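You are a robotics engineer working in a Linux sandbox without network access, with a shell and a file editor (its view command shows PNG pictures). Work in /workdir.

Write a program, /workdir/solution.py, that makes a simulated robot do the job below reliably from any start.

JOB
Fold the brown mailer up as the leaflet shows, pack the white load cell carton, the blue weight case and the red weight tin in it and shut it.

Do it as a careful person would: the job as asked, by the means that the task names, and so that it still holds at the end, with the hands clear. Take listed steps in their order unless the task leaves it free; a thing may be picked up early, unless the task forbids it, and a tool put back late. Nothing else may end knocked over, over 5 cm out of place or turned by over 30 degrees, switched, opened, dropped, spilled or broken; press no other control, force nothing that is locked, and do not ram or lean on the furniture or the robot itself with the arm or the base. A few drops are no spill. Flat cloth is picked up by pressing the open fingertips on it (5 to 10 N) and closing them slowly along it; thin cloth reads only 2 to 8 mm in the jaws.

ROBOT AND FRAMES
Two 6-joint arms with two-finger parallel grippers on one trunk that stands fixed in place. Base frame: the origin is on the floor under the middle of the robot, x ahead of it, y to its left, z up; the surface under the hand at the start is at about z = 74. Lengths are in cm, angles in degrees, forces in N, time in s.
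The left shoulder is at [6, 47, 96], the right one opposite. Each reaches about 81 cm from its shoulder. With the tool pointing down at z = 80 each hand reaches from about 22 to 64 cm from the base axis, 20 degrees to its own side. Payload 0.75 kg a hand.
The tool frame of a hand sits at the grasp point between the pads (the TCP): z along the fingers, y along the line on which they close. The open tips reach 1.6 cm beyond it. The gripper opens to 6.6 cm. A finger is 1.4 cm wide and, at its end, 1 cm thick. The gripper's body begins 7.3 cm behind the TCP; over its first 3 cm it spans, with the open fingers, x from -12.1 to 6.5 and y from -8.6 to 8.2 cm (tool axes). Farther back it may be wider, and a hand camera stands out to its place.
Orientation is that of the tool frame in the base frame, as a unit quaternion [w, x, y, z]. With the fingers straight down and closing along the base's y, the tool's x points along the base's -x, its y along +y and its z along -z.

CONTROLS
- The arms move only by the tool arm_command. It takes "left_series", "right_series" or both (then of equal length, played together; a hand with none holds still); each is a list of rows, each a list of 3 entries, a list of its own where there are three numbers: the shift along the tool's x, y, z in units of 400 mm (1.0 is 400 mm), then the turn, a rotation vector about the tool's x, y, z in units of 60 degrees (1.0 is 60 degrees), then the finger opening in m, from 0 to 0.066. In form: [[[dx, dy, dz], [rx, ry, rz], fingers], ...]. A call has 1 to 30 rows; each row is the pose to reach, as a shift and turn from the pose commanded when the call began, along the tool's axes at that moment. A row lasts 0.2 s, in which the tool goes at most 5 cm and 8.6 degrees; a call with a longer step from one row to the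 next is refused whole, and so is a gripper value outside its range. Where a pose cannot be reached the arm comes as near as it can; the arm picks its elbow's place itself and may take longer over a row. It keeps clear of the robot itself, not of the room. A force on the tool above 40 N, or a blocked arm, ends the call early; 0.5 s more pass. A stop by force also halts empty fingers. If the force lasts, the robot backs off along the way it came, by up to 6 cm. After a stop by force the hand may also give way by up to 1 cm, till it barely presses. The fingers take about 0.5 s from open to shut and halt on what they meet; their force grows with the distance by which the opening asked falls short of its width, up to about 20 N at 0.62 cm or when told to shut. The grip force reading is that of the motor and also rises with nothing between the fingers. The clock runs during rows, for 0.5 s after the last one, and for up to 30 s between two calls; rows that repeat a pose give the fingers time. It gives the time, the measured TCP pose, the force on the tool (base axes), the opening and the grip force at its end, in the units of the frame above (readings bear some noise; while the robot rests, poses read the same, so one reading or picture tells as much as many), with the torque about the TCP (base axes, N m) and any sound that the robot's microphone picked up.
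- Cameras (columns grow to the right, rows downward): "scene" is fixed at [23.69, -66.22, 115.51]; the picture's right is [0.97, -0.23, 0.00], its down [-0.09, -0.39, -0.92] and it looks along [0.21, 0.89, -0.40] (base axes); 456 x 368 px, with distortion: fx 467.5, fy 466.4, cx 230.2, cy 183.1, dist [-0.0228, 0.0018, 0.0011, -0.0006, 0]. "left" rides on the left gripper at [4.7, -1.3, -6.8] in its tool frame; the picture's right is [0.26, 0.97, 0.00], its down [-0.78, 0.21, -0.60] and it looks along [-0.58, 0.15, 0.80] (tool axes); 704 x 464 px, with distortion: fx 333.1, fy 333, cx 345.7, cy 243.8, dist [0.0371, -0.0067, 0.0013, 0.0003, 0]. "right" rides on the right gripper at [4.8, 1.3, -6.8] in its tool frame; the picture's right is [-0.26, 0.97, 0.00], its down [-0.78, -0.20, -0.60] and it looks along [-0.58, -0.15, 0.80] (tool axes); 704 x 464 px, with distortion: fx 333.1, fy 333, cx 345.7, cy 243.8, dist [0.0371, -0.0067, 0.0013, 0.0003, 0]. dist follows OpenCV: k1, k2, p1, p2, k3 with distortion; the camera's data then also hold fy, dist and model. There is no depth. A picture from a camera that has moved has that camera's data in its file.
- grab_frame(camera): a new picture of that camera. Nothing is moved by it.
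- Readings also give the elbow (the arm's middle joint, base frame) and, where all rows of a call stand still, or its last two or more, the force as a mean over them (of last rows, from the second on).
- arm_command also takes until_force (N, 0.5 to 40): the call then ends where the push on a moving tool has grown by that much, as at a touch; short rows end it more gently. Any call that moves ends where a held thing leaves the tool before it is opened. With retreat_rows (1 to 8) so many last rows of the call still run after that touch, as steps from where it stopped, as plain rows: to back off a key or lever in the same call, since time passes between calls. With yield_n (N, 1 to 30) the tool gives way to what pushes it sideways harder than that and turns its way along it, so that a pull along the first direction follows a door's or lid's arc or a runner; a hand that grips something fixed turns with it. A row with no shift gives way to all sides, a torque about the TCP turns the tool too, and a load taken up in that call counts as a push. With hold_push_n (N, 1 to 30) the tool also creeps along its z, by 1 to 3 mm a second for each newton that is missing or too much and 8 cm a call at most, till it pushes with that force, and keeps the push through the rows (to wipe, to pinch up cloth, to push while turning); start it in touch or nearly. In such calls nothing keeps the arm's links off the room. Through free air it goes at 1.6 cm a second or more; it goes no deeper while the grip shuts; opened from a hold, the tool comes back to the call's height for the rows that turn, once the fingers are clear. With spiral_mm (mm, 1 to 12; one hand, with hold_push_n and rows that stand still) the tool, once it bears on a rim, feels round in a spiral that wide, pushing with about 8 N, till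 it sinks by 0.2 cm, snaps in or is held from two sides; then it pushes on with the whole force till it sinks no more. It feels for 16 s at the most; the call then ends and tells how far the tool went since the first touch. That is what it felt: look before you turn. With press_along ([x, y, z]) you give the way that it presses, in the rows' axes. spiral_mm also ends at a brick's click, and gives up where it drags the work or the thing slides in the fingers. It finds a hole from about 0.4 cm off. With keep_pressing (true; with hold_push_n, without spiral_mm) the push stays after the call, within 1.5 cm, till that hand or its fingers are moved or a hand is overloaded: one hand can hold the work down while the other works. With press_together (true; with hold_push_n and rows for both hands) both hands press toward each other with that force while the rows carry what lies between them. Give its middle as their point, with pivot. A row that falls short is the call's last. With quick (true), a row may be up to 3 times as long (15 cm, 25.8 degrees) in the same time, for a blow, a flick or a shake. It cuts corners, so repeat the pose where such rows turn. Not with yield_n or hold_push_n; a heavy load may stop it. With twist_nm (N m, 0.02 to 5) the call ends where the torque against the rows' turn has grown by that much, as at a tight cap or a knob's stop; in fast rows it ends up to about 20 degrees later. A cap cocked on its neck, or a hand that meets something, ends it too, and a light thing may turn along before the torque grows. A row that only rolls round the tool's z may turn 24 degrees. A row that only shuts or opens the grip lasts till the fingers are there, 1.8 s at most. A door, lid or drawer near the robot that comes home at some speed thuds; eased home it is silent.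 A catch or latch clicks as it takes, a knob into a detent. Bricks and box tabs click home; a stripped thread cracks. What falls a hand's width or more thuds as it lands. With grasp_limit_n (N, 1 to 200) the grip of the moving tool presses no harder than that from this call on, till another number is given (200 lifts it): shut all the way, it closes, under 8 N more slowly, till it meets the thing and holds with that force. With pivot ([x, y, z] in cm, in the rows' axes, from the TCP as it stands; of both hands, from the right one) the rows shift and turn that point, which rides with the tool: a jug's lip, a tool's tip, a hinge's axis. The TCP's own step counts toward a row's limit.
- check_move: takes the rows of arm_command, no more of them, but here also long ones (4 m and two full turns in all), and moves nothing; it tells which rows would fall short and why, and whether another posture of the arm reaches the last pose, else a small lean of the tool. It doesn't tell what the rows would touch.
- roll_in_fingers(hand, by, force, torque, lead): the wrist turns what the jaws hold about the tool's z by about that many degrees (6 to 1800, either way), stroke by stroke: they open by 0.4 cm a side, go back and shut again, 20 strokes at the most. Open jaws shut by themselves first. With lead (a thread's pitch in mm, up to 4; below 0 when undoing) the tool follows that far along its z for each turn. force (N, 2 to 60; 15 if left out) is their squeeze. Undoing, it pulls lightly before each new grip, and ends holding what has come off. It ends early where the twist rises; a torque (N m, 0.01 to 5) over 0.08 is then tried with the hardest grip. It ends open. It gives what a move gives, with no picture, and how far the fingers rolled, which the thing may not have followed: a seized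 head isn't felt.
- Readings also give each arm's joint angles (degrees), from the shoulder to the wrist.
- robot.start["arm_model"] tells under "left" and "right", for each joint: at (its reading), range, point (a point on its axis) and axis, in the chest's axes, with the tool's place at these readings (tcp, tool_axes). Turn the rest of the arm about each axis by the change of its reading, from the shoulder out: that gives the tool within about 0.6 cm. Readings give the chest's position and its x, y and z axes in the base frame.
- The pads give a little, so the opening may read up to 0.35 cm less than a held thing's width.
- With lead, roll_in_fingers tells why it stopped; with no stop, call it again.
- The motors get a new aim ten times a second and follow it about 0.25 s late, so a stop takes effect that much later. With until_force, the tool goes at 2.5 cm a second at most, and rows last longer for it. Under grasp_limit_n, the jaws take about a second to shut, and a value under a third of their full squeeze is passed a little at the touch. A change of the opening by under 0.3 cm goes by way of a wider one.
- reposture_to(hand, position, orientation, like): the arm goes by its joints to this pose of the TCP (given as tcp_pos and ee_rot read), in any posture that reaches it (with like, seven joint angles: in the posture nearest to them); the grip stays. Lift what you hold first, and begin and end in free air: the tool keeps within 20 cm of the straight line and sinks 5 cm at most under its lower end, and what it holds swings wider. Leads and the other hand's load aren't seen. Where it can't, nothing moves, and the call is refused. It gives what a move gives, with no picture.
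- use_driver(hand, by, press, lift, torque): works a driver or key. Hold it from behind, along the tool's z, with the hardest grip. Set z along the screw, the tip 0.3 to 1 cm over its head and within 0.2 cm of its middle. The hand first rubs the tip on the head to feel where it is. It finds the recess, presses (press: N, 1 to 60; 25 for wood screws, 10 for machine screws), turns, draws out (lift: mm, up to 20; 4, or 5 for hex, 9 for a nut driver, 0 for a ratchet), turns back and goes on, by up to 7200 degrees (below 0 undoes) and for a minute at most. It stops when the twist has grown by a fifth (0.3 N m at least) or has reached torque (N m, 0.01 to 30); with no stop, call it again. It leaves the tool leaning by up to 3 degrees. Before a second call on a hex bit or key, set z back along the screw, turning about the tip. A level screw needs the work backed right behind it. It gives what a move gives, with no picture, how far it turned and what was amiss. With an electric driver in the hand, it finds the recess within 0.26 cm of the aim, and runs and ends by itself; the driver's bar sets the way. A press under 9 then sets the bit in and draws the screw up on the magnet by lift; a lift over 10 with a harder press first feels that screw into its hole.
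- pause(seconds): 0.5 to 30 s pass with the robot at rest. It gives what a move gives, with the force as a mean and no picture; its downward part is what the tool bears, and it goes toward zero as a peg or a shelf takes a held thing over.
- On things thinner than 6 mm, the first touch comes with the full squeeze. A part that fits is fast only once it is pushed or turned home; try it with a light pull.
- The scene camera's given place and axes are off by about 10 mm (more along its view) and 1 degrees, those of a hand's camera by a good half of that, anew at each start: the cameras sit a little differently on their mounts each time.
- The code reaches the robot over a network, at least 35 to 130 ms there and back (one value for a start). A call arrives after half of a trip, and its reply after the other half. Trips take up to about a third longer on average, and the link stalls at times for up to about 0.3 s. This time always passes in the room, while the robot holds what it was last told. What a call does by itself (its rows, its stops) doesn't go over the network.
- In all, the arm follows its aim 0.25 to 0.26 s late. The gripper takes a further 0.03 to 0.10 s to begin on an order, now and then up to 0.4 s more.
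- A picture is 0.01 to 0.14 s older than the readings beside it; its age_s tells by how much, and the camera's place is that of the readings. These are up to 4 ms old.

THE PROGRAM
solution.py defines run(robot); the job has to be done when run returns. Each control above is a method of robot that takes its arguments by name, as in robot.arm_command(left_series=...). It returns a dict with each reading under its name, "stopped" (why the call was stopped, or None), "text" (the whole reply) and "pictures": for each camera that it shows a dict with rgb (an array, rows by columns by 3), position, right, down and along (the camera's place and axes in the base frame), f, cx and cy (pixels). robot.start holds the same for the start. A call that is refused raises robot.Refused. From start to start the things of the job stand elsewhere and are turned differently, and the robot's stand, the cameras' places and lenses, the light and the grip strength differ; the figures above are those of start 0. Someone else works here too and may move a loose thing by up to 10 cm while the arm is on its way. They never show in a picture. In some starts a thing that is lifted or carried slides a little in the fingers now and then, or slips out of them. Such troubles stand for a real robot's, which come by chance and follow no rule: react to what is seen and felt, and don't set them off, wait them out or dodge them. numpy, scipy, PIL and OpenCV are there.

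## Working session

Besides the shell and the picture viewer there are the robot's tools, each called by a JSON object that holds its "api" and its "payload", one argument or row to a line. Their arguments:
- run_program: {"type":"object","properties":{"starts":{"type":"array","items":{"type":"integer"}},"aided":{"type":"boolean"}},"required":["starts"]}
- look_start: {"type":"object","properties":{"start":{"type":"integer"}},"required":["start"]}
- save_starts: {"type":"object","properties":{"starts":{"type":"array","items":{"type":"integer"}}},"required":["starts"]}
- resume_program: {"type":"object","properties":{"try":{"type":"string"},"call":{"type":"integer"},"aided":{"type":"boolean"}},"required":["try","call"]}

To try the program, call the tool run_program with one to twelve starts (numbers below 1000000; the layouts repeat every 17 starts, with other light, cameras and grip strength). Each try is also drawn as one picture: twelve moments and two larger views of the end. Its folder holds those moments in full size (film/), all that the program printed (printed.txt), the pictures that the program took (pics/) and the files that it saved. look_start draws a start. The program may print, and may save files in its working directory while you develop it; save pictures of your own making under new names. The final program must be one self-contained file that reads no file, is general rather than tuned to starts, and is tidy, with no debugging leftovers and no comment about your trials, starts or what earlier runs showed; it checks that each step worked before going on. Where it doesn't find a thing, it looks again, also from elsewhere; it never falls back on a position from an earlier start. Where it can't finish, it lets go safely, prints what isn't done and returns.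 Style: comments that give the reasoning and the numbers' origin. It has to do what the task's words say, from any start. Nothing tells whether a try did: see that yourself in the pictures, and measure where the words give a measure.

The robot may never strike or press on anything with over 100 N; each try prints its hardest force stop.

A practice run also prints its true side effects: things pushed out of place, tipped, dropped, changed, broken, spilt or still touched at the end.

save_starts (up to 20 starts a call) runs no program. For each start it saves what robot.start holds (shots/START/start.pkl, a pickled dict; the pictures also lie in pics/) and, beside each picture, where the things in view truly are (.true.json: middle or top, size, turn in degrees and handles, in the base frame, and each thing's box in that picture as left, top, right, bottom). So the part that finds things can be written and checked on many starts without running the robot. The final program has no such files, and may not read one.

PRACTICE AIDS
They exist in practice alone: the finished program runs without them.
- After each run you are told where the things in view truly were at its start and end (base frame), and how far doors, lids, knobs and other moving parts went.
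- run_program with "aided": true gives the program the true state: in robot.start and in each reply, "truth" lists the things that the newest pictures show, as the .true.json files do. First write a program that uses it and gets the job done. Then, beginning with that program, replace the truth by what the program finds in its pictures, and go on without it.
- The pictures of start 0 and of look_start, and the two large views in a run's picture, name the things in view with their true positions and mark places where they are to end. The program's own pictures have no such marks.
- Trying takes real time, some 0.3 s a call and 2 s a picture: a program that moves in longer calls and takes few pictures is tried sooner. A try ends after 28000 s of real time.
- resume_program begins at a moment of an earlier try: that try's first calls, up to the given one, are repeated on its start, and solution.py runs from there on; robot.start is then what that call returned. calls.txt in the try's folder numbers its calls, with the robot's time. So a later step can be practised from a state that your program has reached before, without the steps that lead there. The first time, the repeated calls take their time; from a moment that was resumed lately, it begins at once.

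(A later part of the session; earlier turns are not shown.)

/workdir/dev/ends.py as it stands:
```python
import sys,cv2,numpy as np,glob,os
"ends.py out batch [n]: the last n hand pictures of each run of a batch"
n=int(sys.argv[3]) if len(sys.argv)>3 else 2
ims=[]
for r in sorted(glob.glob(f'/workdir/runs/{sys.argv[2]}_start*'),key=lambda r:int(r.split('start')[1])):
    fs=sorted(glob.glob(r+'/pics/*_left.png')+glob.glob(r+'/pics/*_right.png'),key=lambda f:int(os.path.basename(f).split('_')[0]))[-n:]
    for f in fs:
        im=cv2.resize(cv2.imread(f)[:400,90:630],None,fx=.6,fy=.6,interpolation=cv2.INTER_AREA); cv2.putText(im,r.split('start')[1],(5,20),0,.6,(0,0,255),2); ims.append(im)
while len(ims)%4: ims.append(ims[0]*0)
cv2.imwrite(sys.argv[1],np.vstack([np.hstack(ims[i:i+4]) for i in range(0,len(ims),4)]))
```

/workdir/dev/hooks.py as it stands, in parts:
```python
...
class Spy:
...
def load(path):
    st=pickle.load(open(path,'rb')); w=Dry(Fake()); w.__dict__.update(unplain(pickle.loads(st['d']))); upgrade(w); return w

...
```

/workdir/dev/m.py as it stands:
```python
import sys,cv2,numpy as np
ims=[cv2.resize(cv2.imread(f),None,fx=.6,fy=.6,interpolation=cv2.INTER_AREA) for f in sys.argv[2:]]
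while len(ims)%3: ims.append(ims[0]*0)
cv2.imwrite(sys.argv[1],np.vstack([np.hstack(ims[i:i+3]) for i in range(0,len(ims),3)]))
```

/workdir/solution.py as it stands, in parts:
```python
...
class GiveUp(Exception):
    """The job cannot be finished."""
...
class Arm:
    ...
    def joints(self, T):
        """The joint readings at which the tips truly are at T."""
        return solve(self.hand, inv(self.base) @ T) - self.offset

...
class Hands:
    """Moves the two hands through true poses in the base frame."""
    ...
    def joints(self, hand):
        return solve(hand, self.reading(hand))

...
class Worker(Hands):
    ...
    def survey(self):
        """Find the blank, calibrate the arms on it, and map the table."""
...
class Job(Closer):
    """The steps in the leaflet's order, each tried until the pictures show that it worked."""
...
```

```bash
cd /workdir; cat src/20_arm.py; cat dev/b.sh dev/lg.sh; python dev/ends.py /tmp/a.png 074
```

```text
# ---------------------------------------------------------------------------------------------- the arms

# Link lengths and the upper arm's 11.3 degree crank are those of arm_model; the tips are 1.6 past the TCP.
TIP = 1.6
UPPER_ARM, FOREARM, HAND_LENGTH, CRANK = 30.58, 30.0, 19.97 + TIP, 11.3
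# The joints' ranges, narrowed where the elbow or the wrist comes straight and the posture could flip.
JOINT_LOW = vec(-175, -104, 20, -175, 10, -175)
JOINT_HIGH = vec(175, 70, 178, 175, 126, 175)
JOINT_STIFFNESS = vec(43, 265, 227, 10, 37, 10)  # N m per radian
JOINT_SAG = vec(0, 0.16, 0.11, 0.5, 0.3, 0)  # degrees per N m of the arm's own weight
JOINT_PLAY = vec(0.09, 0.2, 0.42, 0.2, 0.2, 0.2)  # degrees that friction holds a joint back
# Where the cameras are said to ride on the hands, in the tips' frame; the true mounts are calibrated.
MOUNT = {'left': pose((4.74, -1.27, -8.36), turn((-31.14, -23.97, 72.4))),
         'right': pose((4.74, 1.27, -8.36), turn((-25.67, -33.35, 100.79)))}

Links = namedtuple('Links', 'origins axes tip')
Row = namedtuple('Row', 'pose grip load', defaults=(None,))


def links(hand, q):
    """The joints' origins and axes and the tips' pose, for one set of joint angles or a stack of them."""
    a = np.radians(np.moveaxis(np.asarray(q, float), -1, 0))[..., None]
    out = np.cos(a[0]) * EX + np.sin(a[0]) * EY
    up = np.broadcast_to(EZ, out.shape)
    across = np.cross(up, out)
    rise = math.radians(90 - CRANK) - a[1]
    slope = rise + math.radians(CRANK) - a[2]
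    fore = out * np.cos(slope) + up * np.sin(slope)
    shoulder = np.broadcast_to(vec(6, 47 * SIDE[hand], 96), out.shape)
    elbow = shoulder + UPPER_ARM * (out * np.cos(rise) + up * np.sin(rise))
    wrist = elbow + FOREARM * fore
    pitch = across * np.cos(a[3]) + np.cross(fore, across) * np.sin(a[3])
    z = fore * np.cos(a[4]) + np.cross(pitch, fore) * np.sin(a[4])
    y = pitch * np.cos(a[5]) + np.cross(z, pitch) * np.sin(a[5])
    tip = np.zeros(out.shape[:-1] + (4, 4))
    tip[..., :3, :] = np.stack([np.cross(y, z), y, z, wrist + HAND_LENGTH * z], -1)
    tip[..., 3, 3] = 1
    return Links(np.stack([shoulder, shoulder, elbow, wrist, wrist, wrist], -2),
                 np.stack([up, across, across, fore, pitch, z], -2), tip)


def solve(hand, T):
    """The joint angles, elbow up and wrist bent, for one pose or a stack of them."""
    def angle(a, b, axis):
        return np.arctan2((np.cross(a, b) * axis).sum(-1), (a * b).sum(-1))

    z = T[..., :3, 2]
    d = T[..., :3, 3] - HAND_LENGTH * z - vec(6, 47 * SIDE[hand], 96)
    reach = np.linalg.norm(d, axis=-1)
    out = unit(d * vec(1, 1, 0))
    rise = np.arcsin(d[..., 2] / reach) + np.arccos(
        np.clip((UPPER_ARM ** 2 + reach ** 2 - FOREARM ** 2) / (2 * UPPER_ARM * reach), -1, 1))
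    fore = unit(d - UPPER_ARM * (out * np.cos(rise)[..., None] + EZ * np.sin(rise)[..., None]))
    slope = np.arctan2(fore[..., 2], (fore * out).sum(-1))
    pitch = unit(np.cross(fore, z))
    q = np.stack([np.arctan2(d[..., 1], d[..., 0]), -rise, rise - slope, angle(np.cross(EZ, out), pitch, fore),
                  angle(fore, z, pitch), angle(pitch, T[..., :3, 1], z)], -1)
    return np.degrees(q) + vec(0, 90 - CRANK, CRANK, 0, 0, 0)


def joint_margin(q):
    return np.minimum(q - JOINT_LOW, JOINT_HIGH - q).min(-1)


def joint_torques(L, point, force):
    return (np.cross(point - L.origins, force) * L.axes).sum(-1) / 100


class Arm:
    """One arm: what has been learnt about its errors, and where it was last sent."""

    def __init__(self, hand, reading):
        self.hand = hand
        self.offset, self.base = np.zeros(6), np.eye(4)  # how far the readings lie from the truth
        self.mount, self.gains = MOUNT[hand], None  # its camera's place and white balance
        self.way = np.zeros(6)  # the side from which friction holds each joint back, -1 to 1
        self.bias = np.zeros(6)  # the part of the joints' lag that the model misses
        self.command, self.q, self.grip = reading, solve(hand, reading), 6.6

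    def joints(self, T):
        """The joint readings at which the tips truly are at T."""
        return solve(self.hand, inv(self.base) @ T) - self.offset

    def place(self, q):
        return self.base @ links(self.hand, q + self.offset).tip

    @property
    def aim(self):
        return self.place(self.q)

    def lead(self, q, load=None):
        """The pose to command so that the soft joints come to rest at q while the tips exert load."""
        self.way = np.clip(self.way + (q - self.q) / 0.1, -1, 1)
        self.q = q
        L = links(self.hand, q)
        # The upper arm, the forearm and the hand weigh about 8 N each.
        centres = [(L.origins[1] + L.origins[2]) / 2, (L.origins[2] + L.origins[3]) / 2,
                   apply(L.tip, (-1.5, 0, 9.5 - HAND_LENGTH))]
        weight = sum(joint_torques(L, centre, -8 * EZ) * (np.arange(6) < carriers)
                     for centre, carriers in zip(centres, (2, 3, 6)))
        play = JOINT_PLAY + vec(0, 0.09, 0, 0, 0, 0) * abs(weight)
        ahead = play * self.way - JOINT_SAG * weight - self.bias
        if load is not None:
            torque = joint_torques(L, L.tip[:3, 3], load[:3])
            if len(load) == 6:
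                torque = torque + L.axes @ load[3:] / 100
            ahead = ahead + np.degrees(torque / JOINT_STIFFNESS)
        return links(self.hand, q + ahead).tip


class Hands:
    """Moves the two hands through true poses in the base frame."""

    def __init__(self, robot):
        self.robot, self.reply, self.heard = robot, robot.start, ''
        self.arm = {hand: Arm(hand, self.reading(hand)) for hand in HANDS}
        self.unsure = set(HANDS)  # hands whose commanded pose is known only roughly

    def reading(self, hand):
        w, x, y, z = self.reply[hand + '_ee_rot']
        return pose(self.reply[hand + '_tcp_pos'], Rotation.from_quat([x, y, z, w]).as_matrix()) @ shift(0, 0, TIP)

    def joints(self, hand):
        return solve(hand, self.reading(hand))

    def tip(self, hand):
        return self.arm[hand].place(self.joints(hand))

    def aim(self, hand):
        return self.arm[hand].aim

    def width(self, hand):
        return self.reply[hand + '_gripper_width']

    def call(self, control, **arguments):
        """Use one of the robot's controls, and note its readings and what the microphone heard."""
        try:
            self.reply = getattr(self.robot, control)(**arguments)
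        except self.robot.Refused as refusal:
            self.unsure.update(HANDS)
            raise Snag(f'{control} was refused: {refusal}')
        self.heard += ' '.join(line for line in self.reply['text'].split('\n') if line.startswith('heard'))

    def wait(self, seconds):
        self.call('pause', seconds=seconds)

    def anchor(self, hand):
        """Rows count from the commanded pose, which no reading gives; one absolute move makes it known."""
        arm = self.arm[hand]
        T = arm.lead(arm.q)
        x, y, z, w = Rotation.from_matrix(T[:3, :3]).as_quat()
        try:
            self.call('reposture_to', hand=hand, position=apply(T, (0, 0, -TIP)).tolist(), orientation=[w, x, y, z],
                      like=self.reply[hand + '_joint angles'])
        except Snag:
            return
        arm.command = T
        self.unsure.discard(hand)

    def encode(self, hand, rows):
        """Rows of true poses as rows of arm_command."""
        arm, back, encoded = self.arm[hand], shift(0, 0, -TIP), []
        origin = inv(arm.command @ back)
        for row in rows:
            T = arm.lead(arm.joints(row.pose), row.load)
            distance, angle = gap(arm.command @ back, T @ back)
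            # A row may go 5 cm and 8.6 degrees; what is cut off here is made up in the next one.
            arm.command = blend(arm.command, T, 1 / max(1, distance / 4.7, angle / 8.4))
            arm.grip = float(np.clip(row.grip, 0, 6.6))
            step = origin @ arm.command @ back
            encoded.append([(step[:3, 3] / 40).tolist(), (turn_of(step[:3, :3]) / 60).tolist(),
                            min(arm.grip / 100, 0.066)])
        return encoded

    def play(self, series, free=False):
        """Play rows for one hand or both. Returns False where something left the fingers on the way.

        In free air the joints' remaining lag is learnt at the end; in touch it would be the load's.
        """
        for hand, rows in series.items():
            if joint_margin(self.arm[hand].joints(np.array([row.pose for row in rows])))[1:].min(initial=0) < -4:
                raise Snag(f'the {hand} hand cannot reach that far')
        count = max(len(rows) for rows in series.values())
        for first in range(0, count, 30):
            span = range(first, min(count, first + 30))
            calls = {hand + '_series': self.encode(hand, [rows[min(k, len(rows) - 1)] for k in span])
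                     for hand, rows in series.items()}
            self.call('arm_command', **calls)
            lines = self.reply['text'].split('\n')
            trouble = self.reply['stopped'] or next((line for line in lines if 'out of reach' in line), None)
            if trouble:
                # The command is now the pose measured at the stop, and the arm has since sagged below it.
                for hand in series:
                    arm = self.arm[hand]
                    arm.q, arm.way = self.joints(hand), np.zeros(6)
                    arm.command = arm.lead(arm.q)
                    self.unsure.add(hand)
                if 'left the tool' in trouble:
                    return False
                raise Snag(trouble)
        if free:
            for hand in series:
                self.arm[hand].bias += 0.6 * np.clip(self.joints(hand) - self.arm[hand].q, -1.5, 1.5)
        return True

    def line(self, hand, poses, grip=None, pace=2.0, rest=0, load=None):
        """Rows straight through the poses at pace cm a row, and rest more rows at the last one."""
        grip = self.arm[hand].grip if grip is None else grip
        A, rows = self.aim(hand), []
        for B in poses:
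            distance, angle = gap(A, B)
            count = max(1, math.ceil(max(distance / pace, angle / min(6.5, 5 * pace))))
            rows += [Row(blend(A, B, s), grip, load) for s in steps(0, 1, count)]
            A = B
        return rows + rows[-1:] * rest

    def move(self, hand, *poses, grip=None, pace=2.0, rest=0, load=None, free=False):
        return self.play({hand: self.line(hand, poses, grip, pace, rest, load)}, free)

    def jaws(self, hand, grip):
        return self.move(hand, self.aim(hand), grip=grip, rest=3)
#!/bin/bash
# usage: b.sh [ckpt.pkl ...] < script      (dev build: src + hooks + script)
cd /workdir
{ cat src/[0-9]*.py; echo "STATES=["; for f in "$@"; do echo "'$(base64 -w0 $f)',"; done; echo "]"; cat dev/hooks.py; cat; } > solution.py
python -c "import ast;ast.parse(open('solution.py').read())"
for f in "$@"; do python -c "import pickle,numpy;print('$f resume at',pickle.load(open('$f','rb'))['n'])"; done
true
#!/bin/bash
# lg.sh run_dir from_stage   (condensed log)
awk -v s="CKPT $2" 'f||s=="CKPT "{print} index($0,s)==1{f=1}' runs/$1/log.txt | grep -v "^   touch" | sed 's/\[0.1 0.1 0.[12]\] //; s/  */ /g; s/While trying to/!/' | cut -c1-${3:-140} | grep -v "^ *File\|^ *~\|^ *\^\|Traceback\|^ lambda\|^ self\|^ raise\|^ getattr\|^$"
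```

View /tmp/a.png

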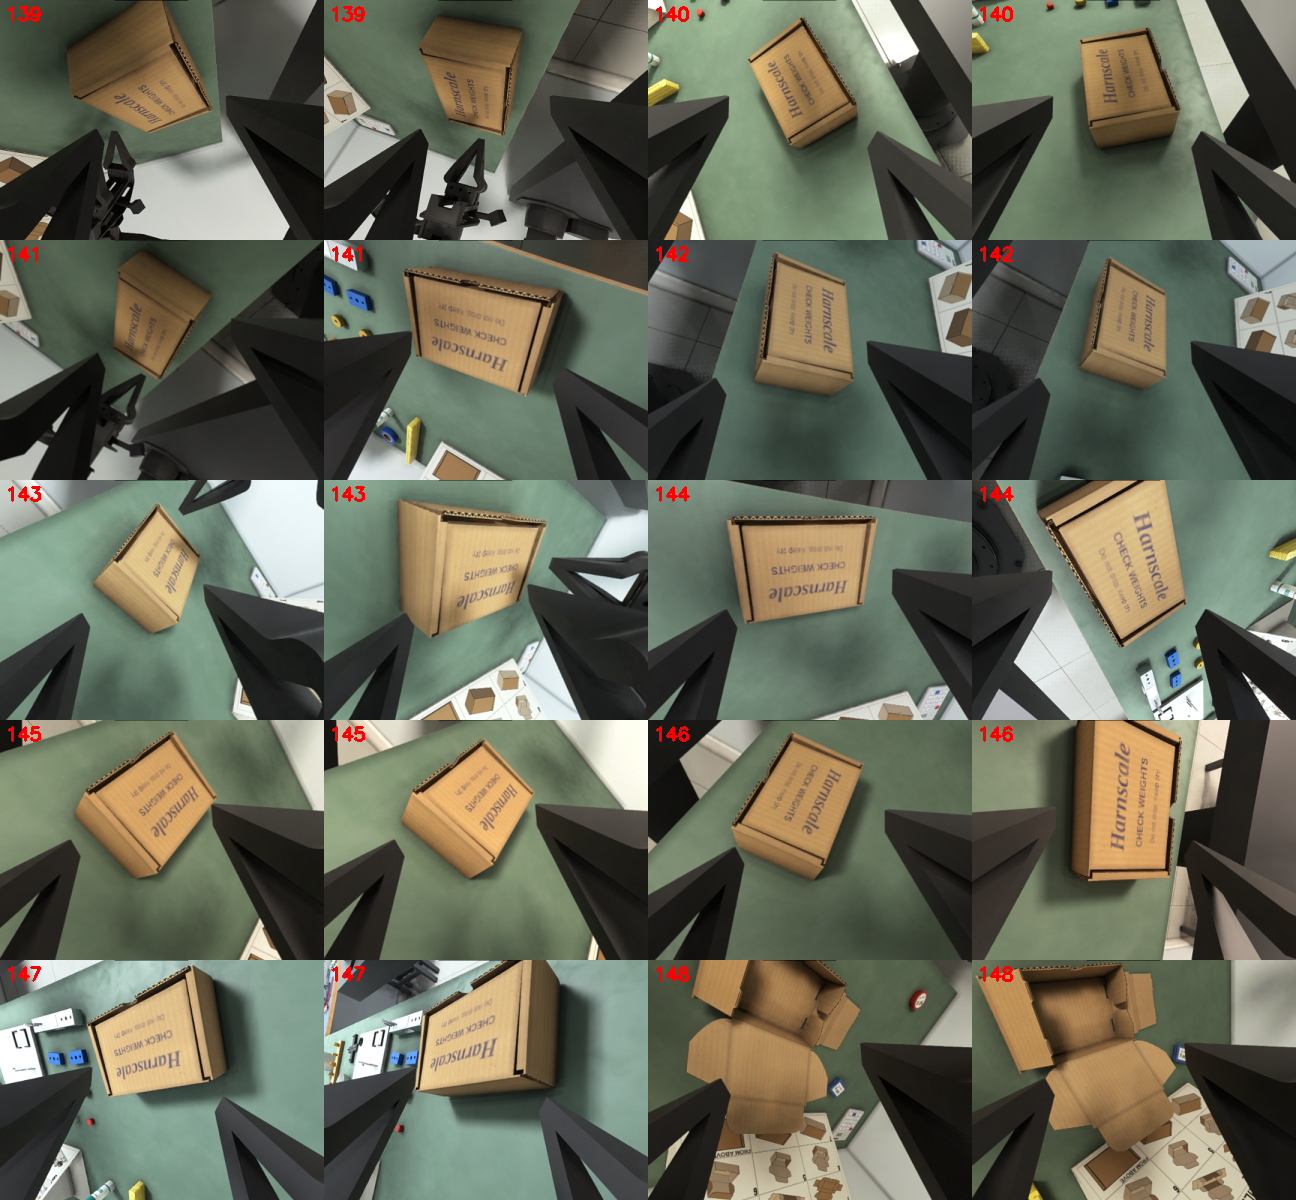

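```bash
cd /workdir; cat dev/hooks.py; ls runs/074_start142 runs/074_start142/film; head -30 runs/074_start142/calls.txt | cut -c1-200; cat runs/074_start142/printed.txt
```

```text
# ======================= DEV HOOKS
import pickle,base64,time,traceback
np.set_printoptions(suppress=True,linewidth=170,precision=2)
CAL={'left':([0.48,-0.1,-0.64-0.25,-1.23,2.44,-0.71],[-0.21,0.14,-0.29,0.53,-0.11,-0.08-0.2]),'right':([0.54,0.63,-0.71-0.12,-1.22,-1.33,1.99],[0.46,-0.11,-0.46,-0.54,0.17,0.27])}
NAMES={'front wall':'front','back wall':'back','lid':'lid','tuck flap':'tuck'}
for _s in HANDS: NAMES.update({_s+' '+a:_s+' '+b for a,b in(('front ear','front ear'),('back ear','back ear'),('outer wall','outer'),('wall top','top'),('inner wall','inner'),('lid wing','wing'))})
SHORT={k:(k if ' ' not in k else k[0].upper()+k.split(' ',1)[1].replace('front ','f').replace('back ','b')) for k in CREASES}
class Spy:
    def __init__(s,r,n=0): s.r=r; s.n=n; s.start=r.start; s.Refused=r.Refused; s.ang={}; s.things={}; s.place=None; s.tilt=0; s.seen=set(); s.upd(r.start); s.pics=0; s.pt=0
    def upd(s,r):
        s.seen=set()
        for t in r.get('truth') or []:
            s.things[t['name']]=t
            if t['name']=='brown mailer': s.place=vec(*t['centre'][:2],wrap(t['yaw']+90)); s.tilt=t['tilt']
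            elif 'now' in t and t['name'][13:] in NAMES: s.ang[NAMES[t['name'][13:]]]=t['now']; s.seen.add(NAMES[t['name'][13:]])
    def __getattr__(s,k):
        def f(**kw):
            s.n+=1; s.pics+=k=='grab_frame'; t=time.time(); r=getattr(s.r,k)(**kw); s.upd(r); s.pt+=(time.time()-t)*(k=='grab_frame')
            extra=[l for l in r['text'].split('\n') if l.startswith(('heard','stopped')) or 'out of reach' in l]
            if extra: print('   !!',s.n,[e.replace('stopped in ','').replace('the force on the tool passed its limit','FORCE').replace('the held thing left the tool','left')[:34] for e in extra])
            return r
        return f
def say(w,label,h,keys=''):
    r=w.reply; s=w.robot; M=w.mailer.pose
    print(f"{r['time_s']:4.0f} {label:8s}",h[0],(inv(M)@w.tip(h))[:3,3].round(1),'e',(M[:3,:3].T@(w.tip(h)-w.aim(h))[:3,3]).round(1),'F',np.round(r[h+'_force']).astype(int),'g',round(w.width(h),2),round(r[h+'_gripper_force']),'o',np.round(r[OTHER[h]+'_force']).astype(int),'dM',None if s.place is None else (s.place-w.mailer.place).round(1),s.tilt,' '.join(f"{SHORT[k]}{'=' if k in s.seen else '~'}{v:.0f}" for k,v in s.ang.items() if SHORT[k] in keys.split()))
def sync(w):
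    w.robot.grab_frame(camera='scene'); w.mailer.place=w.robot.place.copy(); w.mailer.angles.update(w.robot.ang)
def ckpt(w,name):
    d={k:v for k,v in w.__dict__.items() if k not in('robot','reply')}
    pickle.dump(dict(n=w.robot.n,ang=w.robot.ang,d=pickle.dumps(plain(d))),open(f'ck_{name}.pkl','wb')); print('CKPT',name,w.robot.n,'t',round(w.reply['time_s']),'pics',w.robot.pics,'cpu',round(time.process_time()))
def plain(o):
    if isinstance(o,dict): return {k:plain(v) for k,v in o.items()}
    if isinstance(o,list): return [plain(v) for v in o]
    if type(o).__name__ in('Sighting','Hold'): return ('#',type(o).__name__,tuple(o))
    if type(o).__name__ in('Arm','Mailer','Item','Table'): return ('@',type(o).__name__,plain(o.__dict__))
    return o
def unplain(o):
    if isinstance(o,dict): return {k:unplain(v) for k,v in o.items()}
    if isinstance(o,list): return [unplain(v) for v in o]
    if isinstance(o,tuple) and len(o)==3 and isinstance(o[0],str):
        if o[0]=='#': return globals()[o[1]](*o[2])
        if o[0]=='@': x=object.__new__(globals()[o[1]]); x.__dict__.update(unplain(o[2])); return x
    return o
def resume(cls,robot):
    if not STATES or robot.start['time_s']<1: return cls(Spy(robot))
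    st=min((pickle.loads(base64.b64decode(x)) for x in STATES),key=lambda st:sum(abs(unplain(pickle.loads(st['d']))['arm'][h].q-Hands(robot).joints(h)).sum() for h in HANDS)); w=cls(Spy(robot,st['n'])); w.robot.ang={**st['ang'],**w.robot.ang}; w.__dict__.update(unplain(pickle.loads(st['d']))); upgrade(w); return w
def upgrade(w):
    w.__dict__.setdefault('relayed',[])
    for a in w.arm.values(): a.__dict__.setdefault('gains',None)
    for i in w.items: i.packed_by=i.length if i.length<6 else i.width
def items_line(w):
    out=[]
    for it in w.items:
        t=w.robot.things.get(it.name)
        out.append(f"{it.colour} {None if it.place is None else np.round(it.place,1)}"+('' if t is None or it.place is None else f" err{np.round(it.place[:2]-t['centre'][:2],1)}"))
    return ' '.join(out)
_look,_recognise,_touch=Worker.look,recognise,Worker.touch
SHARES=[]; DOUBT=[]
def recognise(m,v,g,s):
    d,sh=_recognise(m,v,g,s); SHARES.append(round(sh,2)); DOUBT[:]=[d]; return d,sh
def look(w,*names):
    SHARES.clear(); moved=set(names)|{k for o in w.outcomes for k in o}; v=_look(w,*names); s=w.robot; m=w.mailer
    bad=[k for k in CREASES if k in moved or (k in s.seen and abs(s.ang[k]-m.angles[k])>6)]
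    print(f"  {w.reply['time_s']:4.0f} #{s.n} look",''.join(x.hand[0] for x in v),[float(x) for x in SHARES],DOUBT[0][:3].round(1),m.place.round(1),'' if s.place is None else (m.place-s.place).round(1),' '.join(f"{SHORT[k]} {m.angles[k]:.0f}"+(f"({DOUBT[0][3+CREASES.index(k)]:.0f})" if k in names else '')+(f"/{s.ang[k]:.0f}" if k in s.seen else '') for k in bad)); return v
def touch(w,h,T,f):
    R=_touch(w,h,T,f); print(f"   touch {h[0]} rise {R[2,3]-T[2,3]:.2f} e",(w.tip(h)-R)[:3,3].round(1),'Fz',round(w.reply[h+'_force'][2])); return R
Worker.look,Worker.touch=look,touch
def draw_table(w,name='map.png'):
    t=w.table; h=np.logical_and.accumulate(t.solid).sum(0); im=np.dstack([h*50,h*50+t.mat*60,h*50]).clip(0,255).astype(np.uint8); im=cv2.resize(im,None,fx=6,fy=6,interpolation=cv2.INTER_NEAREST)
    for P,c in [(w.mailer.points(),(60,140,220))]+[(i.points(),(0,0,255)) for i in w.items if i.place is not None]:
        for p in P: cv2.circle(im,(int((p[1]-t.LOW[1]+.5)*6),int((p[0]-t.LOW[0]+.5)*6)),1,c,-1)
    cv2.line(im,(0,int((t.edge-20)*6)),(2000,int((t.edge-20)*6)),(255,0,0)); cv2.imwrite(name,im[::-1,::-1])
STAGES='survey make_room place_blank regauge back_wall front_wall ears sides place_box pack_all lid_flaps wings close'.split()
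_carry=Job.carry
def carry(w,item,hand,grip,target):
    print(f'   carry {item.colour} {hand} lean {grip.lean} skew {grip.skew} w {grip.width}',item.place.round(1),'->',target[:2,3].round(1),round(heading_of(target))); _carry(w,item,hand,grip,target)
Job.carry=carry
_find=Job.find
def find(w,item): _find(w,item); print('   found',items_line(w).split(item.colour)[1][:44])
Job.find=find
def stages(robot,first='survey',last='close',prep=None):
    w=resume(Job,robot); t=time.time()
    if prep: prep(w)
    try:
        for name in STAGES[STAGES.index(first):STAGES.index(last)+1]:
            getattr(w,name)()
            if name=='survey': print('mailer',w.mailer.place.round(2),len(w.sightings),len(w.rests),'edge',w.table.edge,items_line(w)); draw_table(w)
            ckpt(w,name)
    except Exception: print(traceback.format_exc()[-900:])
    print('real',round(time.time()-t),'pic time',round(w.robot.pt)); return w

def trace(method,keys,shot='scene'):
    "print the state after every play() inside that method"
    f=getattr(Job,method)
    def g(w,*a,**k):
        def play(series,free=False):
            names=[x.name for x in traceback.extract_stack()]
            try: return Hands.play(w,series,free)
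            finally:
                if 'fly' not in names and 'touch' not in names:
                    h=list(series)[0]; say(w,[n for n in names[:-1] if n not in('work','move','jaws','rise')][-1][:6],h,keys)
        def look(*n):
            v=Worker.look(w,*n); w.robot.grab_frame(camera=shot); return v
        w.play=play; w.look=look; w.robot.grab_frame(camera=shot)
        try: return f(w,*a,**k)
        finally: del w.play,w.look
    setattr(Job,method,g)
def load(path):
    st=pickle.load(open(path,'rb')); w=Dry(Fake()); w.__dict__.update(unplain(pickle.loads(st['d']))); upgrade(w); return w

def quiet(f):
    "run(robot) with its prints in log.txt"
    def run(robot):
        import sys; out=sys.stdout; sys.stdout=open('log.txt','w',buffering=1)
        try: f(robot)
        except Exception: print(traceback.format_exc()[-700:])
        sys.stdout=out; print(open('log.txt').read()[-60:])
    return run

def whole(robot):
    "the real run() with checkpoints after each stage"
    w=Job(Spy(robot)); t=time.time()
    try:
        for name in STAGES:
            getattr(w,'begin' if name=='survey' else name)()
            if name=='survey': print('mailer',w.mailer.place.round(2),len(w.sightings),len(w.rests),'edge',w.table.edge,items_line(w)); draw_table(w)
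            ckpt(w,name)
        print('ALL DONE')
    except GiveUp as e: print('GIVEUP',e); w.give_up()
    except Exception: print(traceback.format_exc()[-700:])
    print('real',round(time.time()-t))
runs/074_start142:
calls.txt
film
film.png
pics
printed.txt
solution.py

runs/074_start142/film:
00_0s.png
01_54s.png
02_96s.png
03_167s.png
04_236s.png
05_373s.png
06_528s.png
07_777s.png
08_909s.png
09_1119s.png
10_1335s.png
11_1601s.png
1 0.8 s reposture_to
2 4.6 s arm_command
3 5.8 s reposture_to
4 7.3 s arm_command
5 7.3 s grab_frame
6 9.4 s arm_command
7 9.5 s grab_frame
8 11.8 s arm_command
9 14.6 s arm_command
10 14.7 s grab_frame
11 16.4 s arm_command
12 16.4 s grab_frame
13 18.8 s arm_command
14 18.9 s grab_frame
15 20.7 s arm_command
16 20.8 s grab_frame
17 22.4 s arm_command
18 22.5 s grab_frame
19 25.5 s arm_command
20 29.9 s arm_command
21 30.0 s grab_frame
22 37.4 s arm_command
23 39.2 s arm_command
24 39.3 s grab_frame
25 42.8 s arm_command
26 43.8 s reposture_to
27 46.0 s arm_command
28 46.1 s grab_frame
29 48.1 s arm_command
30 48.2 s grab_frame
While trying to find the flat blank: stopped in row 10 (left hand): the arm was blocked; the commanded pose is now the measured one.
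The mailer is folded, packed and shut.
```

```bash
cd /workdir; ls runs/074_start142/pics | head -30; python - <<'E'
import json
for n in ('021','024','028','030'):
    import glob
    for f in glob.glob(f'runs/074_start142/pics/{n}*.json'):
        d=json.load(open(f)); print(f,{k:d[k] for k in d if k in('position','along')})
E
cat src/40_space.py
```

```text
000_left.json
000_left.png
000_right.json
000_right.png
000_scene.json
000_scene.png
006_left.json
006_left.png
008_left.json
008_left.png
012_right.json
012_right.png
014_right.json
014_right.png
017_right.json
017_right.png
019_right.json
019_right.png
021_right.json
021_right.png
025_left.json
025_left.png
029_left.json
029_left.png
034_left.json
034_left.png
037_left.json
037_left.png
041_right.json
041_right.png
runs/074_start142/pics/021_right.json {'position': [38.37, -32.86, 112.21], 'along': [0.6104, 0.0046, -0.7921]}


# ---------------------------------------------------------------------------------------------- free space

# Rows of x, y, z and radius in the tips' frame: balls that cover one finger (y from its pad), and the rest
# of the hand: the jaws' rail, the block that reaches to x = -11.7, the camera and the wrist.
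FINGER_BALLS = np.array([(0, 0.45, -0.6, 0.75)] + [(s * x, y, z, r) for s in (1, -1) for x, y, z, r in (
    (0.5, 0.5, -1.8, 0.7), (0.9, 0.75, -3.2, 0.9), (1.2, 1.05, -4.8, 1.15), (1.5, 1.25, -6.8, 1.45))])
BODY_BALLS = np.array([(-9.2, 0, -12.9, 3.1), (-5.5, 0, -13.2, 2.3), (5.0, 0, -9.8, 2.5)]
                      + [(x, y, -10.3, 2.1) for x in (-1.2, 1.2) for y in (-6, -3, 0, 3, 6)]
                      + [(0, 0, z, 3.9) for z in (-14.5, -18, -21.6)])
FOREARM_RADIUS = 3.5
SELF_MARGIN = 2.0  # the robot itself refuses to come closer to its other arm or its stand
STAND_FRONT, STAND_TOP = 18.0, 83.0
FAR_LIMIT = 65.0  # the arms work short of the table's far side, where tall things such as the leaflet stand


def arm_balls(arm, q, grip, cargo=()):
    """The centres (postures, balls, 3) and radii of balls round the hand, its cargo and the forearm."""
    fingers = FINGER_BALLS + vec(0, grip / 2, 0, 0)
    balls = np.vstack([BODY_BALLS, fingers, fingers * vec(1, -1, 1, 1), *cargo])
    L = links(arm.hand, np.atleast_2d(q) + arm.offset)
    hand = balls[:, :3] @ L.tip[:, :3, :3].transpose(0, 2, 1) + L.tip[:, None, :3, 3]
    wrist, elbow = L.origins[:, 3:4], L.origins[:, 2:3]
    forearm = wrist + (elbow - wrist) * steps(0, 1, 7)[:, None]
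    return apply(arm.base, np.concatenate([hand, forearm], 1)), np.r_[balls[:, 3], [FOREARM_RADIUS] * 7]


class Space:
    """The room that one arm has among the obstacles' points and beside the other arm."""

    def __init__(self, arm, other, points, grip, cargo=()):
        self.arm, self.grip, self.cargo = arm, grip, cargo
        self.tree = cKDTree(np.vstack([points[points[:, 2] > TABLE + 0.45], (0, 0, 0)]))  # flat card counts as table
        centres, self.other_radii = arm_balls(other, other.q, other.grip)
        self.other_centres = centres[0]

    def clearance(self, q, touching=()):
        """The least clearance at each posture; three degrees from a joint's end count as one cm.

        touching names what the fingers are meant to meet: the 'table', 'things' or both.
        """
        centres, radii = arm_balls(self.arm, q, self.grip, self.cargo)
        x, z = centres[..., 0], centres[..., 2]
        rooms = {'things': self.tree.query(centres, distance_upper_bound=9)[0] - CARD / 2, 'table': z - TABLE - CARD}
        for kind in touching:
            rooms[kind][:, len(BODY_BALLS):-7] = 9
        room = np.minimum(*rooms.values())
        other = cdist(centres.reshape(-1, 3), self.other_centres) - self.other_radii
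        stand = np.hypot(np.maximum(x - STAND_FRONT, 0), np.maximum(z - STAND_TOP, 0))
        robot = np.minimum(other.min(1).reshape(x.shape), stand) - SELF_MARGIN
        far = FAR_LIMIT + (z - TABLE) / 4 - x
        far[:, len(BODY_BALLS):-7] += 8  # the fingers may follow an item that has been put there
        room = np.minimum.reduce([room, robot, far]) - radii
        # With the wrist sharply bent, the hand's block can meet its own forearm.
        own = np.linalg.norm(centres[:, :1] - centres[:, -7:], axis=-1).min(1) - radii[0] - FOREARM_RADIUS
        # Its base and upper arm are taken as an upright post of 9 cm radius at the shoulder.
        post = np.hypot(x - 6, centres[..., 1] - 47 * SIDE[self.arm.hand]) - 9 - SELF_MARGIN - radii
        return np.minimum.reduce([room.min(1), own, post[:, :-7].min(1), joint_margin(np.atleast_2d(q)) / 3])

    def stride(self, qa, qb, pace=3.5):
        """Postures from qa to qb by the joints, close enough to be rows."""
        tips = self.arm.place(np.vstack([qa, steps(qa, qb, 6)]))
        distance, angle = np.max([gap(A, B) for A, B in zip(tips, tips[1:])], 0) * 6
        return steps(qa, qb, math.ceil(max(distance / pace, angle / 7.2, 0.1)))

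    def route(self, goal, rng, margin):
        """Corners of a clear way to the goal: the shortest through raised and random postures, or None."""
        ends = [self.arm.q, goal]
        nodes = list(ends)
        for q in ends:
            T = self.arm.place(q)
            nodes += [self.arm.joints(shift(0, 0, up) @ T @ shift(0, 0, -back))
                      for up, back in ((4, 0), (9, 0), (16, 0), (0, 4), (4, 8))]
        for spread in (10, 20, 35):
            bases = np.array(nodes[:12])[rng.integers(12, size=(2, 150))]
            samples = bases[0] + (bases[1] - bases[0]) * rng.random((150, 1))
            samples += rng.normal(size=(150, 6)) * spread * vec(0.7, 0.7, 0.7, 1, 1, 1.3)
            nodes += list(samples[self.clearance(samples) > margin + 1][:30])
            # A leg may be as tight as its ends are: the way begins and ends close to the work.
            needs = np.minimum(self.clearance(np.array(nodes)) - 0.15, margin)
            cost = cdist(*[np.array(nodes) * vec(1, 1, 0.8, 0.4, 0.5, 0.4)] * 2) + 6
            cost *= 1 + (margin - np.minimum.outer(needs, needs)) / 2
            barred = np.flatnonzero(needs[2:] < 0.4 * margin) + 2
            cost[barred], cost[:, barred] = 0, 0
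            checked = set()
            for _ in range(120):
                after = dijkstra(cost, indices=1, return_predecessors=True)[1]
                if after[0] < 0:
                    break
                chain = [0]
                while chain[-1] != 1:
                    chain.append(after[chain[-1]])
                for a, b in set(zip(chain, chain[1:])) - checked:
                    leg = self.stride(nodes[a], nodes[b], 1.2)
                    done = np.linalg.norm(self.arm.place(leg)[:, :3, 3] - self.arm.place(
                        np.array([nodes[a], nodes[b]]))[:, None, :3, 3], axis=-1)
                    if (self.clearance(leg) < np.minimum((needs[[a, b], None] + done / 8).min(0), margin)).any():
                        cost[a, b] = cost[b, a] = 0
                        break
                    checked.add((a, b))
                else:
                    return [nodes[k] for k in chain]
        return None
```

```bash
cd /workdir; cat runs/074_start142/pics/025_left.json; echo;  cat runs/074_start142/pics/029_left.json; python dev/m.py /tmp/a.png runs/074_start142/pics/025_left.png runs/074_start142/pics/029_left.png runs/074_start142/film/00_0s.png runs/074_start142/film/01_54s.png; sed -n 22,45p runs/074_start142/calls.txt
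```

```text
{"position": [32.62, 7.21, 96.89], "right": [0.8754, -0.2543, 0.4113], "down": [-0.0779, -0.9136, -0.3991], "along": [0.4771, 0.3173, -0.8196], "f": 333.1, "cx": 345.7, "cy": 243.8, "fy": 333.0, "dist": [0.0371, -0.0067, 0.0013, 0.0003, 0], "model": "radial", "age_s": 0.023}
{"position": [31.17, 42.39, 101.45], "right": [-0.8933, -0.2407, -0.3795], "down": [-0.1382, 0.9507, -0.2775], "along": [0.4276, -0.1954, -0.8825], "f": 333.1, "cx": 345.7, "cy": 243.8, "fy": 333.0, "dist": [0.0371, -0.0067, 0.0013, 0.0003, 0], "model": "radial", "age_s": 0.03}22 37.4 s arm_command
23 39.2 s arm_command
24 39.3 s grab_frame
25 42.8 s arm_command
26 43.8 s reposture_to
27 46.0 s arm_command
28 46.1 s grab_frame
29 48.1 s arm_command
30 48.2 s grab_frame
31 51.9 s arm_command
32 54.2 s arm_command
33 54.3 s grab_frame
34 56.1 s arm_command
35 56.2 s grab_frame
36 57.9 s arm_command
37 58.0 s grab_frame
38 59.6 s arm_command
39 59.6 s grab_frame
40 61.4 s arm_command
41 61.5 s grab_frame
42 64.9 s arm_command
43 71.7 s arm_command
44 74.3 s arm_command
45 74.4 s grab_frameTraceback (most recent call last):
  File "/workdir/dev/m.py", line 4, in <module>
    cv2.imwrite(sys.argv[1],np.vstack([np.hstack(ims[i:i+3]) for i in range(0,len(ims),3)]))
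                                       ~~~~~~~~~^^^^^^^^^^^^
    return _nx.concatenate(arrs, 1, dtype=dtype, casting=casting)
           ~~~~~~~~~~~~~~~^^^^^^^^^^^^^^^^^^^^^^^^^^^^^^^^^^^^^^^
ValueError: all the input array dimensions except for the concatenation axis must match exactly, but along dimension 0, the array at index 0 has size 278 and the array at index 2 has size 240
```

View /tmp/a.png

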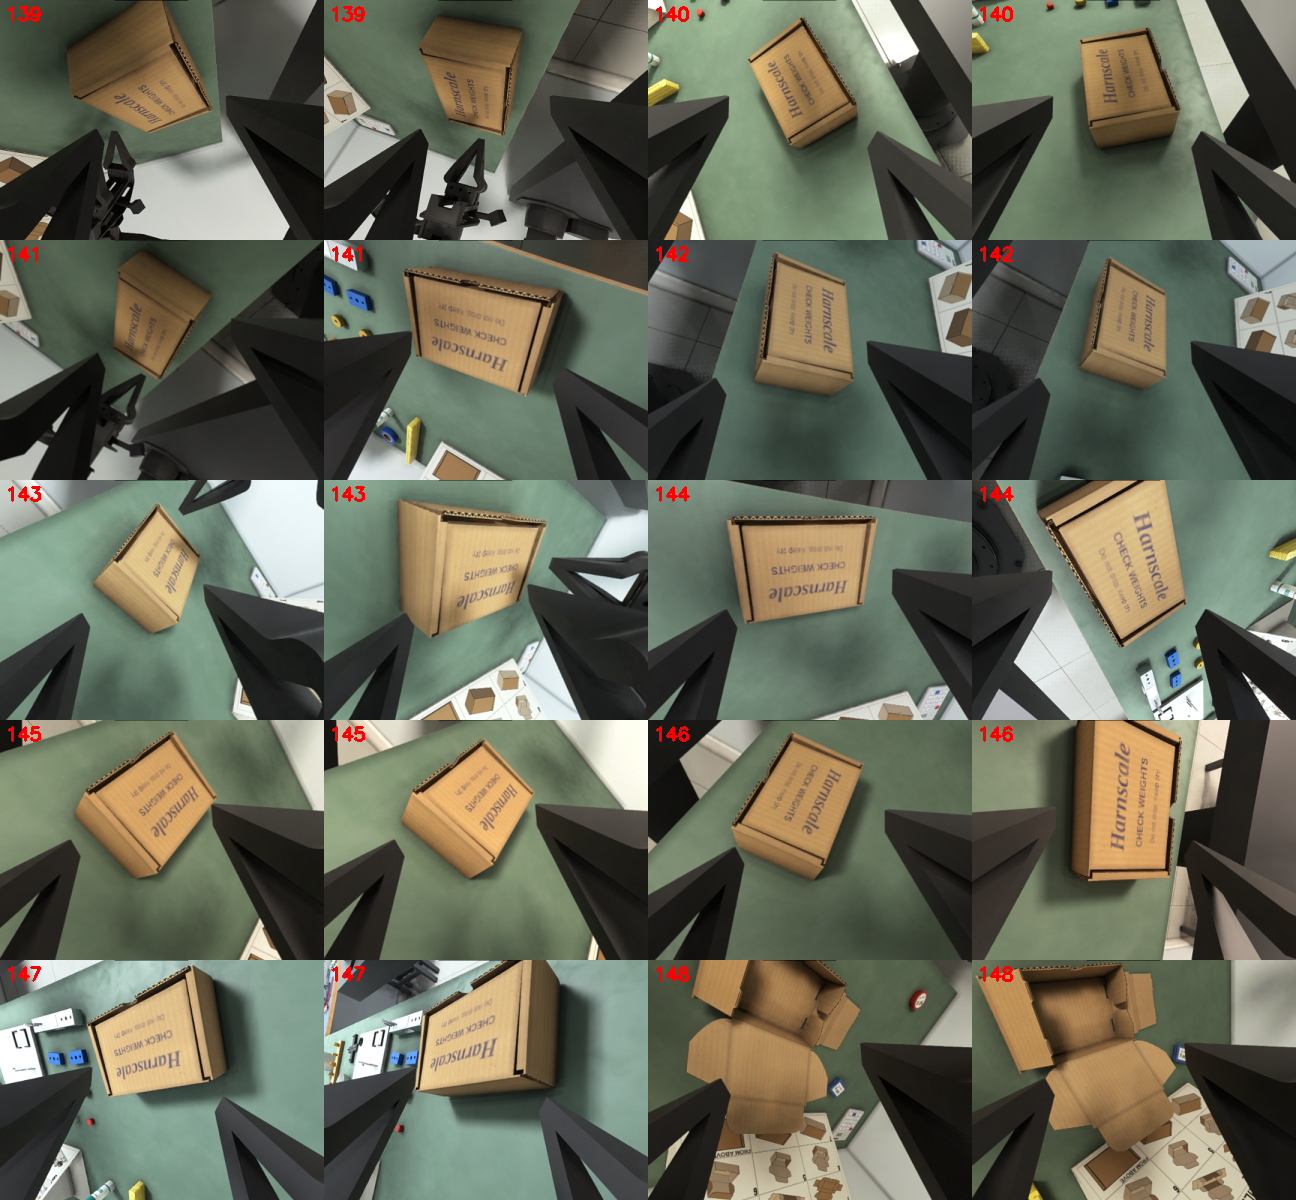

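```bash
cd /workdir; cp solution.py /tmp/solution_074.py; dev/b.sh <<'E'
def run(robot):
    w=Job(Spy(robot))
    def play(series,free=False):
        h=list(series)[0]; q=w.arm[h].joints(np.array([r.pose for r in series[h]]))
        try: return Hands.play(w,series,free)
        except Snag as e:
            print('SNAG',e); print(q.round(0)); print(w.reply['text']); print(w.joints(h)); w.robot.grab_frame(camera='scene'); w.robot.grab_frame(camera='right'); raise GiveUp()
    w.play=play
    try: w.survey()
    except GiveUp: pass
E
```

```text
(no output)
```

{"api": "run_program", "payload": {
  "starts": [142]
}}

```text
start 142: the program ran to its end; ended at 104 s after 47 calls; force stops 0; side effects: none; picture: runs/075_start142/film.png
truly, at the start (base frame, cm): brown mailer middle [41.3, 27.8, 74.1], turned -99.0 degrees; white load cell carton middle [38.4, -5.5, 74.8], turned -169.0 degrees; brown mailer inside top [41.7, 27.7, 74.3], turned -99.0 degrees; blue weight case middle [56.5, -18.6, 74.8], turned -163.0 degrees; red weight tin middle [47.7, -8.2, 74.8], turned 42.0 degrees; brown mailer back wall middle [49.8, 26.5, 74.1], turned to -0.0 degrees (shut 90.0, open 0.0); brown mailer front wall middle [32.9, 29.1, 74.1], turned to 0.0 degrees (shut 90.0, open 0.0); brown mailer left outer wall middle [43.1, 39.4, 74.1], turned to -0.0 degrees (shut 90.0, open 0.0); brown mailer left back ear middle [51.3, 37.4, 74.1], turned to 0.0 degrees (shut 90.0, open 0.0); brown mailer right outer wall middle [39.6, 16.2, 74.1], turned to -0.0 degrees (shut 90.0, open 0.0); brown mailer right back ear middle [48.0, 15.7, 74.1], turned to 0.0 degrees (shut 90.0, open 0.0); brown mailer left wall top middle [43.5, 42.6, 74.1], turned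 to 0.0 degrees (shut 90.0, open 0.0); brown mailer left front ear middle [34.6, 39.9, 74.1], turned to -0.0 degrees (shut 90.0, open 0.0); brown mailer lid middle [58.1, 25.3, 74.1], turned to -0.0 degrees (shut 90.0, open 0.0); brown mailer right front ear middle [31.3, 18.2, 74.1], turned to -0.0 degrees (shut 90.0, open 0.0); brown mailer right wall top middle [39.1, 13.0, 74.1], turned to 0.0 degrees (shut 90.0, open 0.0)
truly, at the end (base frame, cm): brown mailer middle [41.3, 27.8, 74.1], turned -99.0 degrees; white load cell carton middle [38.4, -5.5, 74.8], turned -169.0 degrees; brown mailer inside top [41.7, 27.7, 74.3], turned -99.0 degrees; blue weight case middle [56.5, -18.6, 74.8], turned -163.0 degrees; red weight tin middle [47.7, -8.2, 74.8], turned 42.0 degrees; brown mailer right front ear middle [31.3, 18.2, 74.1], turned to -0.0 degrees (shut 90.0, open 0.0); brown mailer right wall top middle [39.1, 13.0, 74.1], turned to 0.0 degrees (shut 90.0, open 0.0); brown mailer right outer wall middle [39.6, 16.2, 74.1], turned to -0.0 degrees (shut 90.0, open 0.0); brown mailer right inner wall middle [38.6, 9.8, 74.1], turned to 0.0 degrees (shut 90.0, open 0.0); brown mailer front wall middle [32.9, 29.1, 74.1], turned to 0.0 degrees (shut 90.0, open 0.0); brown mailer right back ear middle [48.0, 15.7, 74.1], turned to 0.0 degrees (shut 90.0, open 0.0); brown mailer back wall middle [49.8, 26.5, 74.1], turned to -0.0 degrees (shut 90.0, open 0.0); brown mailer right lid wing middle [56.7, 15.5, 74.1], turned to 0.0 degrees (shut 90.0, open 0.0); brown mailer left front ear middle [34.6, 39.9, 74.1], turned to -0.0 degrees (shut 90.0, open 0.0); brown mailer left wall top middle [43.5, 42.6, 74.1], turned to 0.0 degrees (shut 90.0, open 0.0); brown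 mailer left inner wall middle [44.0, 45.8, 74.1], turned to 0.0 degrees (shut 90.0, open 0.0)
truly, parts that move: brown mailer back wall turns from 90 (shut) to 0 (open) degrees: -0 at the start, -0 to -0 on the way, -0 at the end; brown mailer front wall turns from 90 (shut) to 0 (open) degrees: 0 at the start, 0 to 0 on the way, 0 at the end; brown mailer left outer wall turns from 90 (shut) to 0 (open) degrees: -0 at the start, -0 to -0 on the way, -0 at the end; brown mailer left back ear turns from 90 (shut) to 0 (open) degrees: 0 at the start, 0 to 0 on the way, 0 at the end; brown mailer right outer wall turns from 90 (shut) to 0 (open) degrees: -0 at the start, -0 to -0 on the way, -0 at the end; brown mailer right back ear turns from 90 (shut) to 0 (open) degrees: 0 at the start, 0 to 0 on the way, 0 at the end; brown mailer left wall top turns from 90 (shut) to 0 (open) degrees: 0 at the start, 0 to 0 on the way, 0 at the end; brown mailer left front ear turns from 90 (shut) to 0 (open) degrees: -0 at the start, -0 to -0 on the way, -0 at the end
```

```bash
cd /workdir; dev/b.sh <<'E'
def run(robot):
    print(robot.start['text'][:900]); w=Hands(robot); print(w.joints('left').round(1), w.joints('right').round(1))
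    robot.grab_frame(camera='scene'); robot.grab_frame(camera='right'); robot.grab_frame(camera='left')
E
```

```text
(no output)
```

{"api": "resume_program", "payload": {
  "try": "074_start142",
  "call": 25
}}

```text
start 142: the program ran to its end; ended at 43 s after 3 calls; force stops 0; side effects: none; picture: runs/076_start142/film.png
truly, at the start (base frame, cm): brown mailer middle [41.3, 27.8, 74.1], turned -99.0 degrees; white load cell carton middle [38.4, -5.5, 74.8], turned -169.0 degrees; brown mailer inside top [41.7, 27.7, 74.3], turned -99.0 degrees; blue weight case middle [56.5, -18.6, 74.8], turned -163.0 degrees; red weight tin middle [47.7, -8.2, 74.8], turned 42.0 degrees; brown mailer back wall middle [49.8, 26.5, 74.1], turned to -0.0 degrees (shut 90.0, open 0.0); brown mailer front wall middle [32.9, 29.1, 74.1], turned to 0.0 degrees (shut 90.0, open 0.0); brown mailer left outer wall middle [43.1, 39.4, 74.1], turned to -0.0 degrees (shut 90.0, open 0.0); brown mailer left back ear middle [51.3, 37.4, 74.1], turned to 0.0 degrees (shut 90.0, open 0.0); brown mailer right outer wall middle [39.6, 16.2, 74.1], turned to -0.0 degrees (shut 90.0, open 0.0); brown mailer right back ear middle [48.0, 15.7, 74.1], turned to 0.0 degrees (shut 90.0, open 0.0); brown mailer left wall top middle [43.5, 42.6, 74.1], turned to 0.0 degrees (shut 90.0, open 0.0); brown mailer left front ear middle [34.6, 39.9, 74.1], turned to -0.0 degrees (shut 90.0, open 0.0); brown mailer lid middle [58.1, 25.3, 74.1], turned to -0.0 degrees (shut 90.0, open 0.0); brown mailer right front ear middle [31.3, 18.2, 74.1], turned to -0.0 degrees (shut 90.0, open 0.0); brown mailer right wall top middle [39.1, 13.0, 74.1], turned to 0.0 degrees (shut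 90.0, open 0.0)
truly, at the end (base frame, cm): brown mailer middle [41.3, 27.8, 74.1], turned -99.0 degrees; white load cell carton middle [38.4, -5.5, 74.8], turned -169.0 degrees; brown mailer inside top [41.7, 27.7, 74.3], turned -99.0 degrees; blue weight case middle [56.5, -18.6, 74.8], turned -163.0 degrees; red weight tin middle [47.7, -8.2, 74.8], turned 42.0 degrees; brown mailer left back ear middle [51.3, 37.4, 74.1], turned to 0.0 degrees (shut 90.0, open 0.0); brown mailer left inner wall middle [44.0, 45.8, 74.1], turned to 0.0 degrees (shut 90.0, open 0.0); brown mailer left wall top middle [43.5, 42.6, 74.1], turned to 0.0 degrees (shut 90.0, open 0.0); brown mailer left lid wing middle [59.6, 35.0, 74.1], turned to 0.0 degrees (shut 90.0, open 0.0); brown mailer left outer wall middle [43.1, 39.4, 74.1], turned to -0.0 degrees (shut 90.0, open 0.0); brown mailer back wall middle [49.8, 26.5, 74.1], turned to -0.0 degrees (shut 90.0, open 0.0); brown mailer left front ear middle [34.6, 39.9, 74.1], turned to -0.0 degrees (shut 90.0, open 0.0); brown mailer lid middle [58.1, 25.3, 74.1], turned to -0.0 degrees (shut 90.0, open 0.0); calculator middle [78.5, 54.0, 75.0], turned -97.0 degrees; balance base middle [41.5, -52.0, 76.8], turned -90.0 degrees; brown mailer tuck flap middle [66.0, 24.1, 74.1], turned to -0.0 degrees (shut 90.0, open 0.0)
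truly, parts that move: brown mailer back wall turns from 90 (shut) to 0 (open) degrees: -0 at the start, -0 to -0 on the way, -0 at the end; brown mailer front wall turns from 90 (shut) to 0 (open) degrees: 0 at the start, 0 to 0 on the way, 0 at the end; brown mailer left outer wall turns from 90 (shut) to 0 (open) degrees: -0 at the start, -0 to -0 on the way, -0 at the end; brown mailer left back ear turns from 90 (shut) to 0 (open) degrees: 0 at the start, 0 to 0 on the way, 0 at the end; brown mailer right outer wall turns from 90 (shut) to 0 (open) degrees: -0 at the start, -0 to -0 on the way, -0 at the end; brown mailer right back ear turns from 90 (shut) to 0 (open) degrees: 0 at the start, 0 to 0 on the way, 0 at the end; brown mailer left wall top turns from 90 (shut) to 0 (open) degrees: 0 at the start, 0 to 0 on the way, 0 at the end; brown mailer left front ear turns from 90 (shut) to 0 (open) degrees: -0 at the start, -0 to -0 on the way, -0 at the end
time_s: 43.0
left_tcp_pos: [54.72, 47.23, 90.02]
left_ee_rot: [-0.445, -0.589, 0.618, -0.27]
left_force: [-10.6, -4.2, 0.8]
left_ft_torque: [0.03, -0.12, 0.14]
left_gripper_width: 6.6
left_gripper_force: 0.2
left_joint angles: [-18.0, 53.7, 0.0, 55.3, 51.5, 108.0, 68.8]
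left_elbow: [32.26, 55.58, 109.21]
right_tcp_pos: [32.8, -45.01, 103.49]
right_ee_rot: [-0.002, -0.13, 0.991, 0.002]
right_force: [2.3, 0.6, 0.3]
right_ft_torque: [0.02, 0.03, -0.04]
right_gripper_width: 6.61
right_gripper_force: 0.2
right_joint angles: [4.2, -16.7, 0.0, 112.4, 0.1, 84.5, -10.8]
right_elbow: [3.04, -47.45, 126.11]
left joints allow a turn about the tool's z of: [240.0, -100.0]
the left forearm leant on something, up to 12 N
chest position: [-0.01, -0.02, 96.0]
chest axes: [[1.0, 0.0, 0.0001], [0.0, 1.0, 0.0002], [-0.0001, -0.0002, 1.0]]
[ 18.   53.8  55.2 -51.5 108.1 -68.8] [  4.1 -16.7 112.4   0.2  84.5 -10.9]
```

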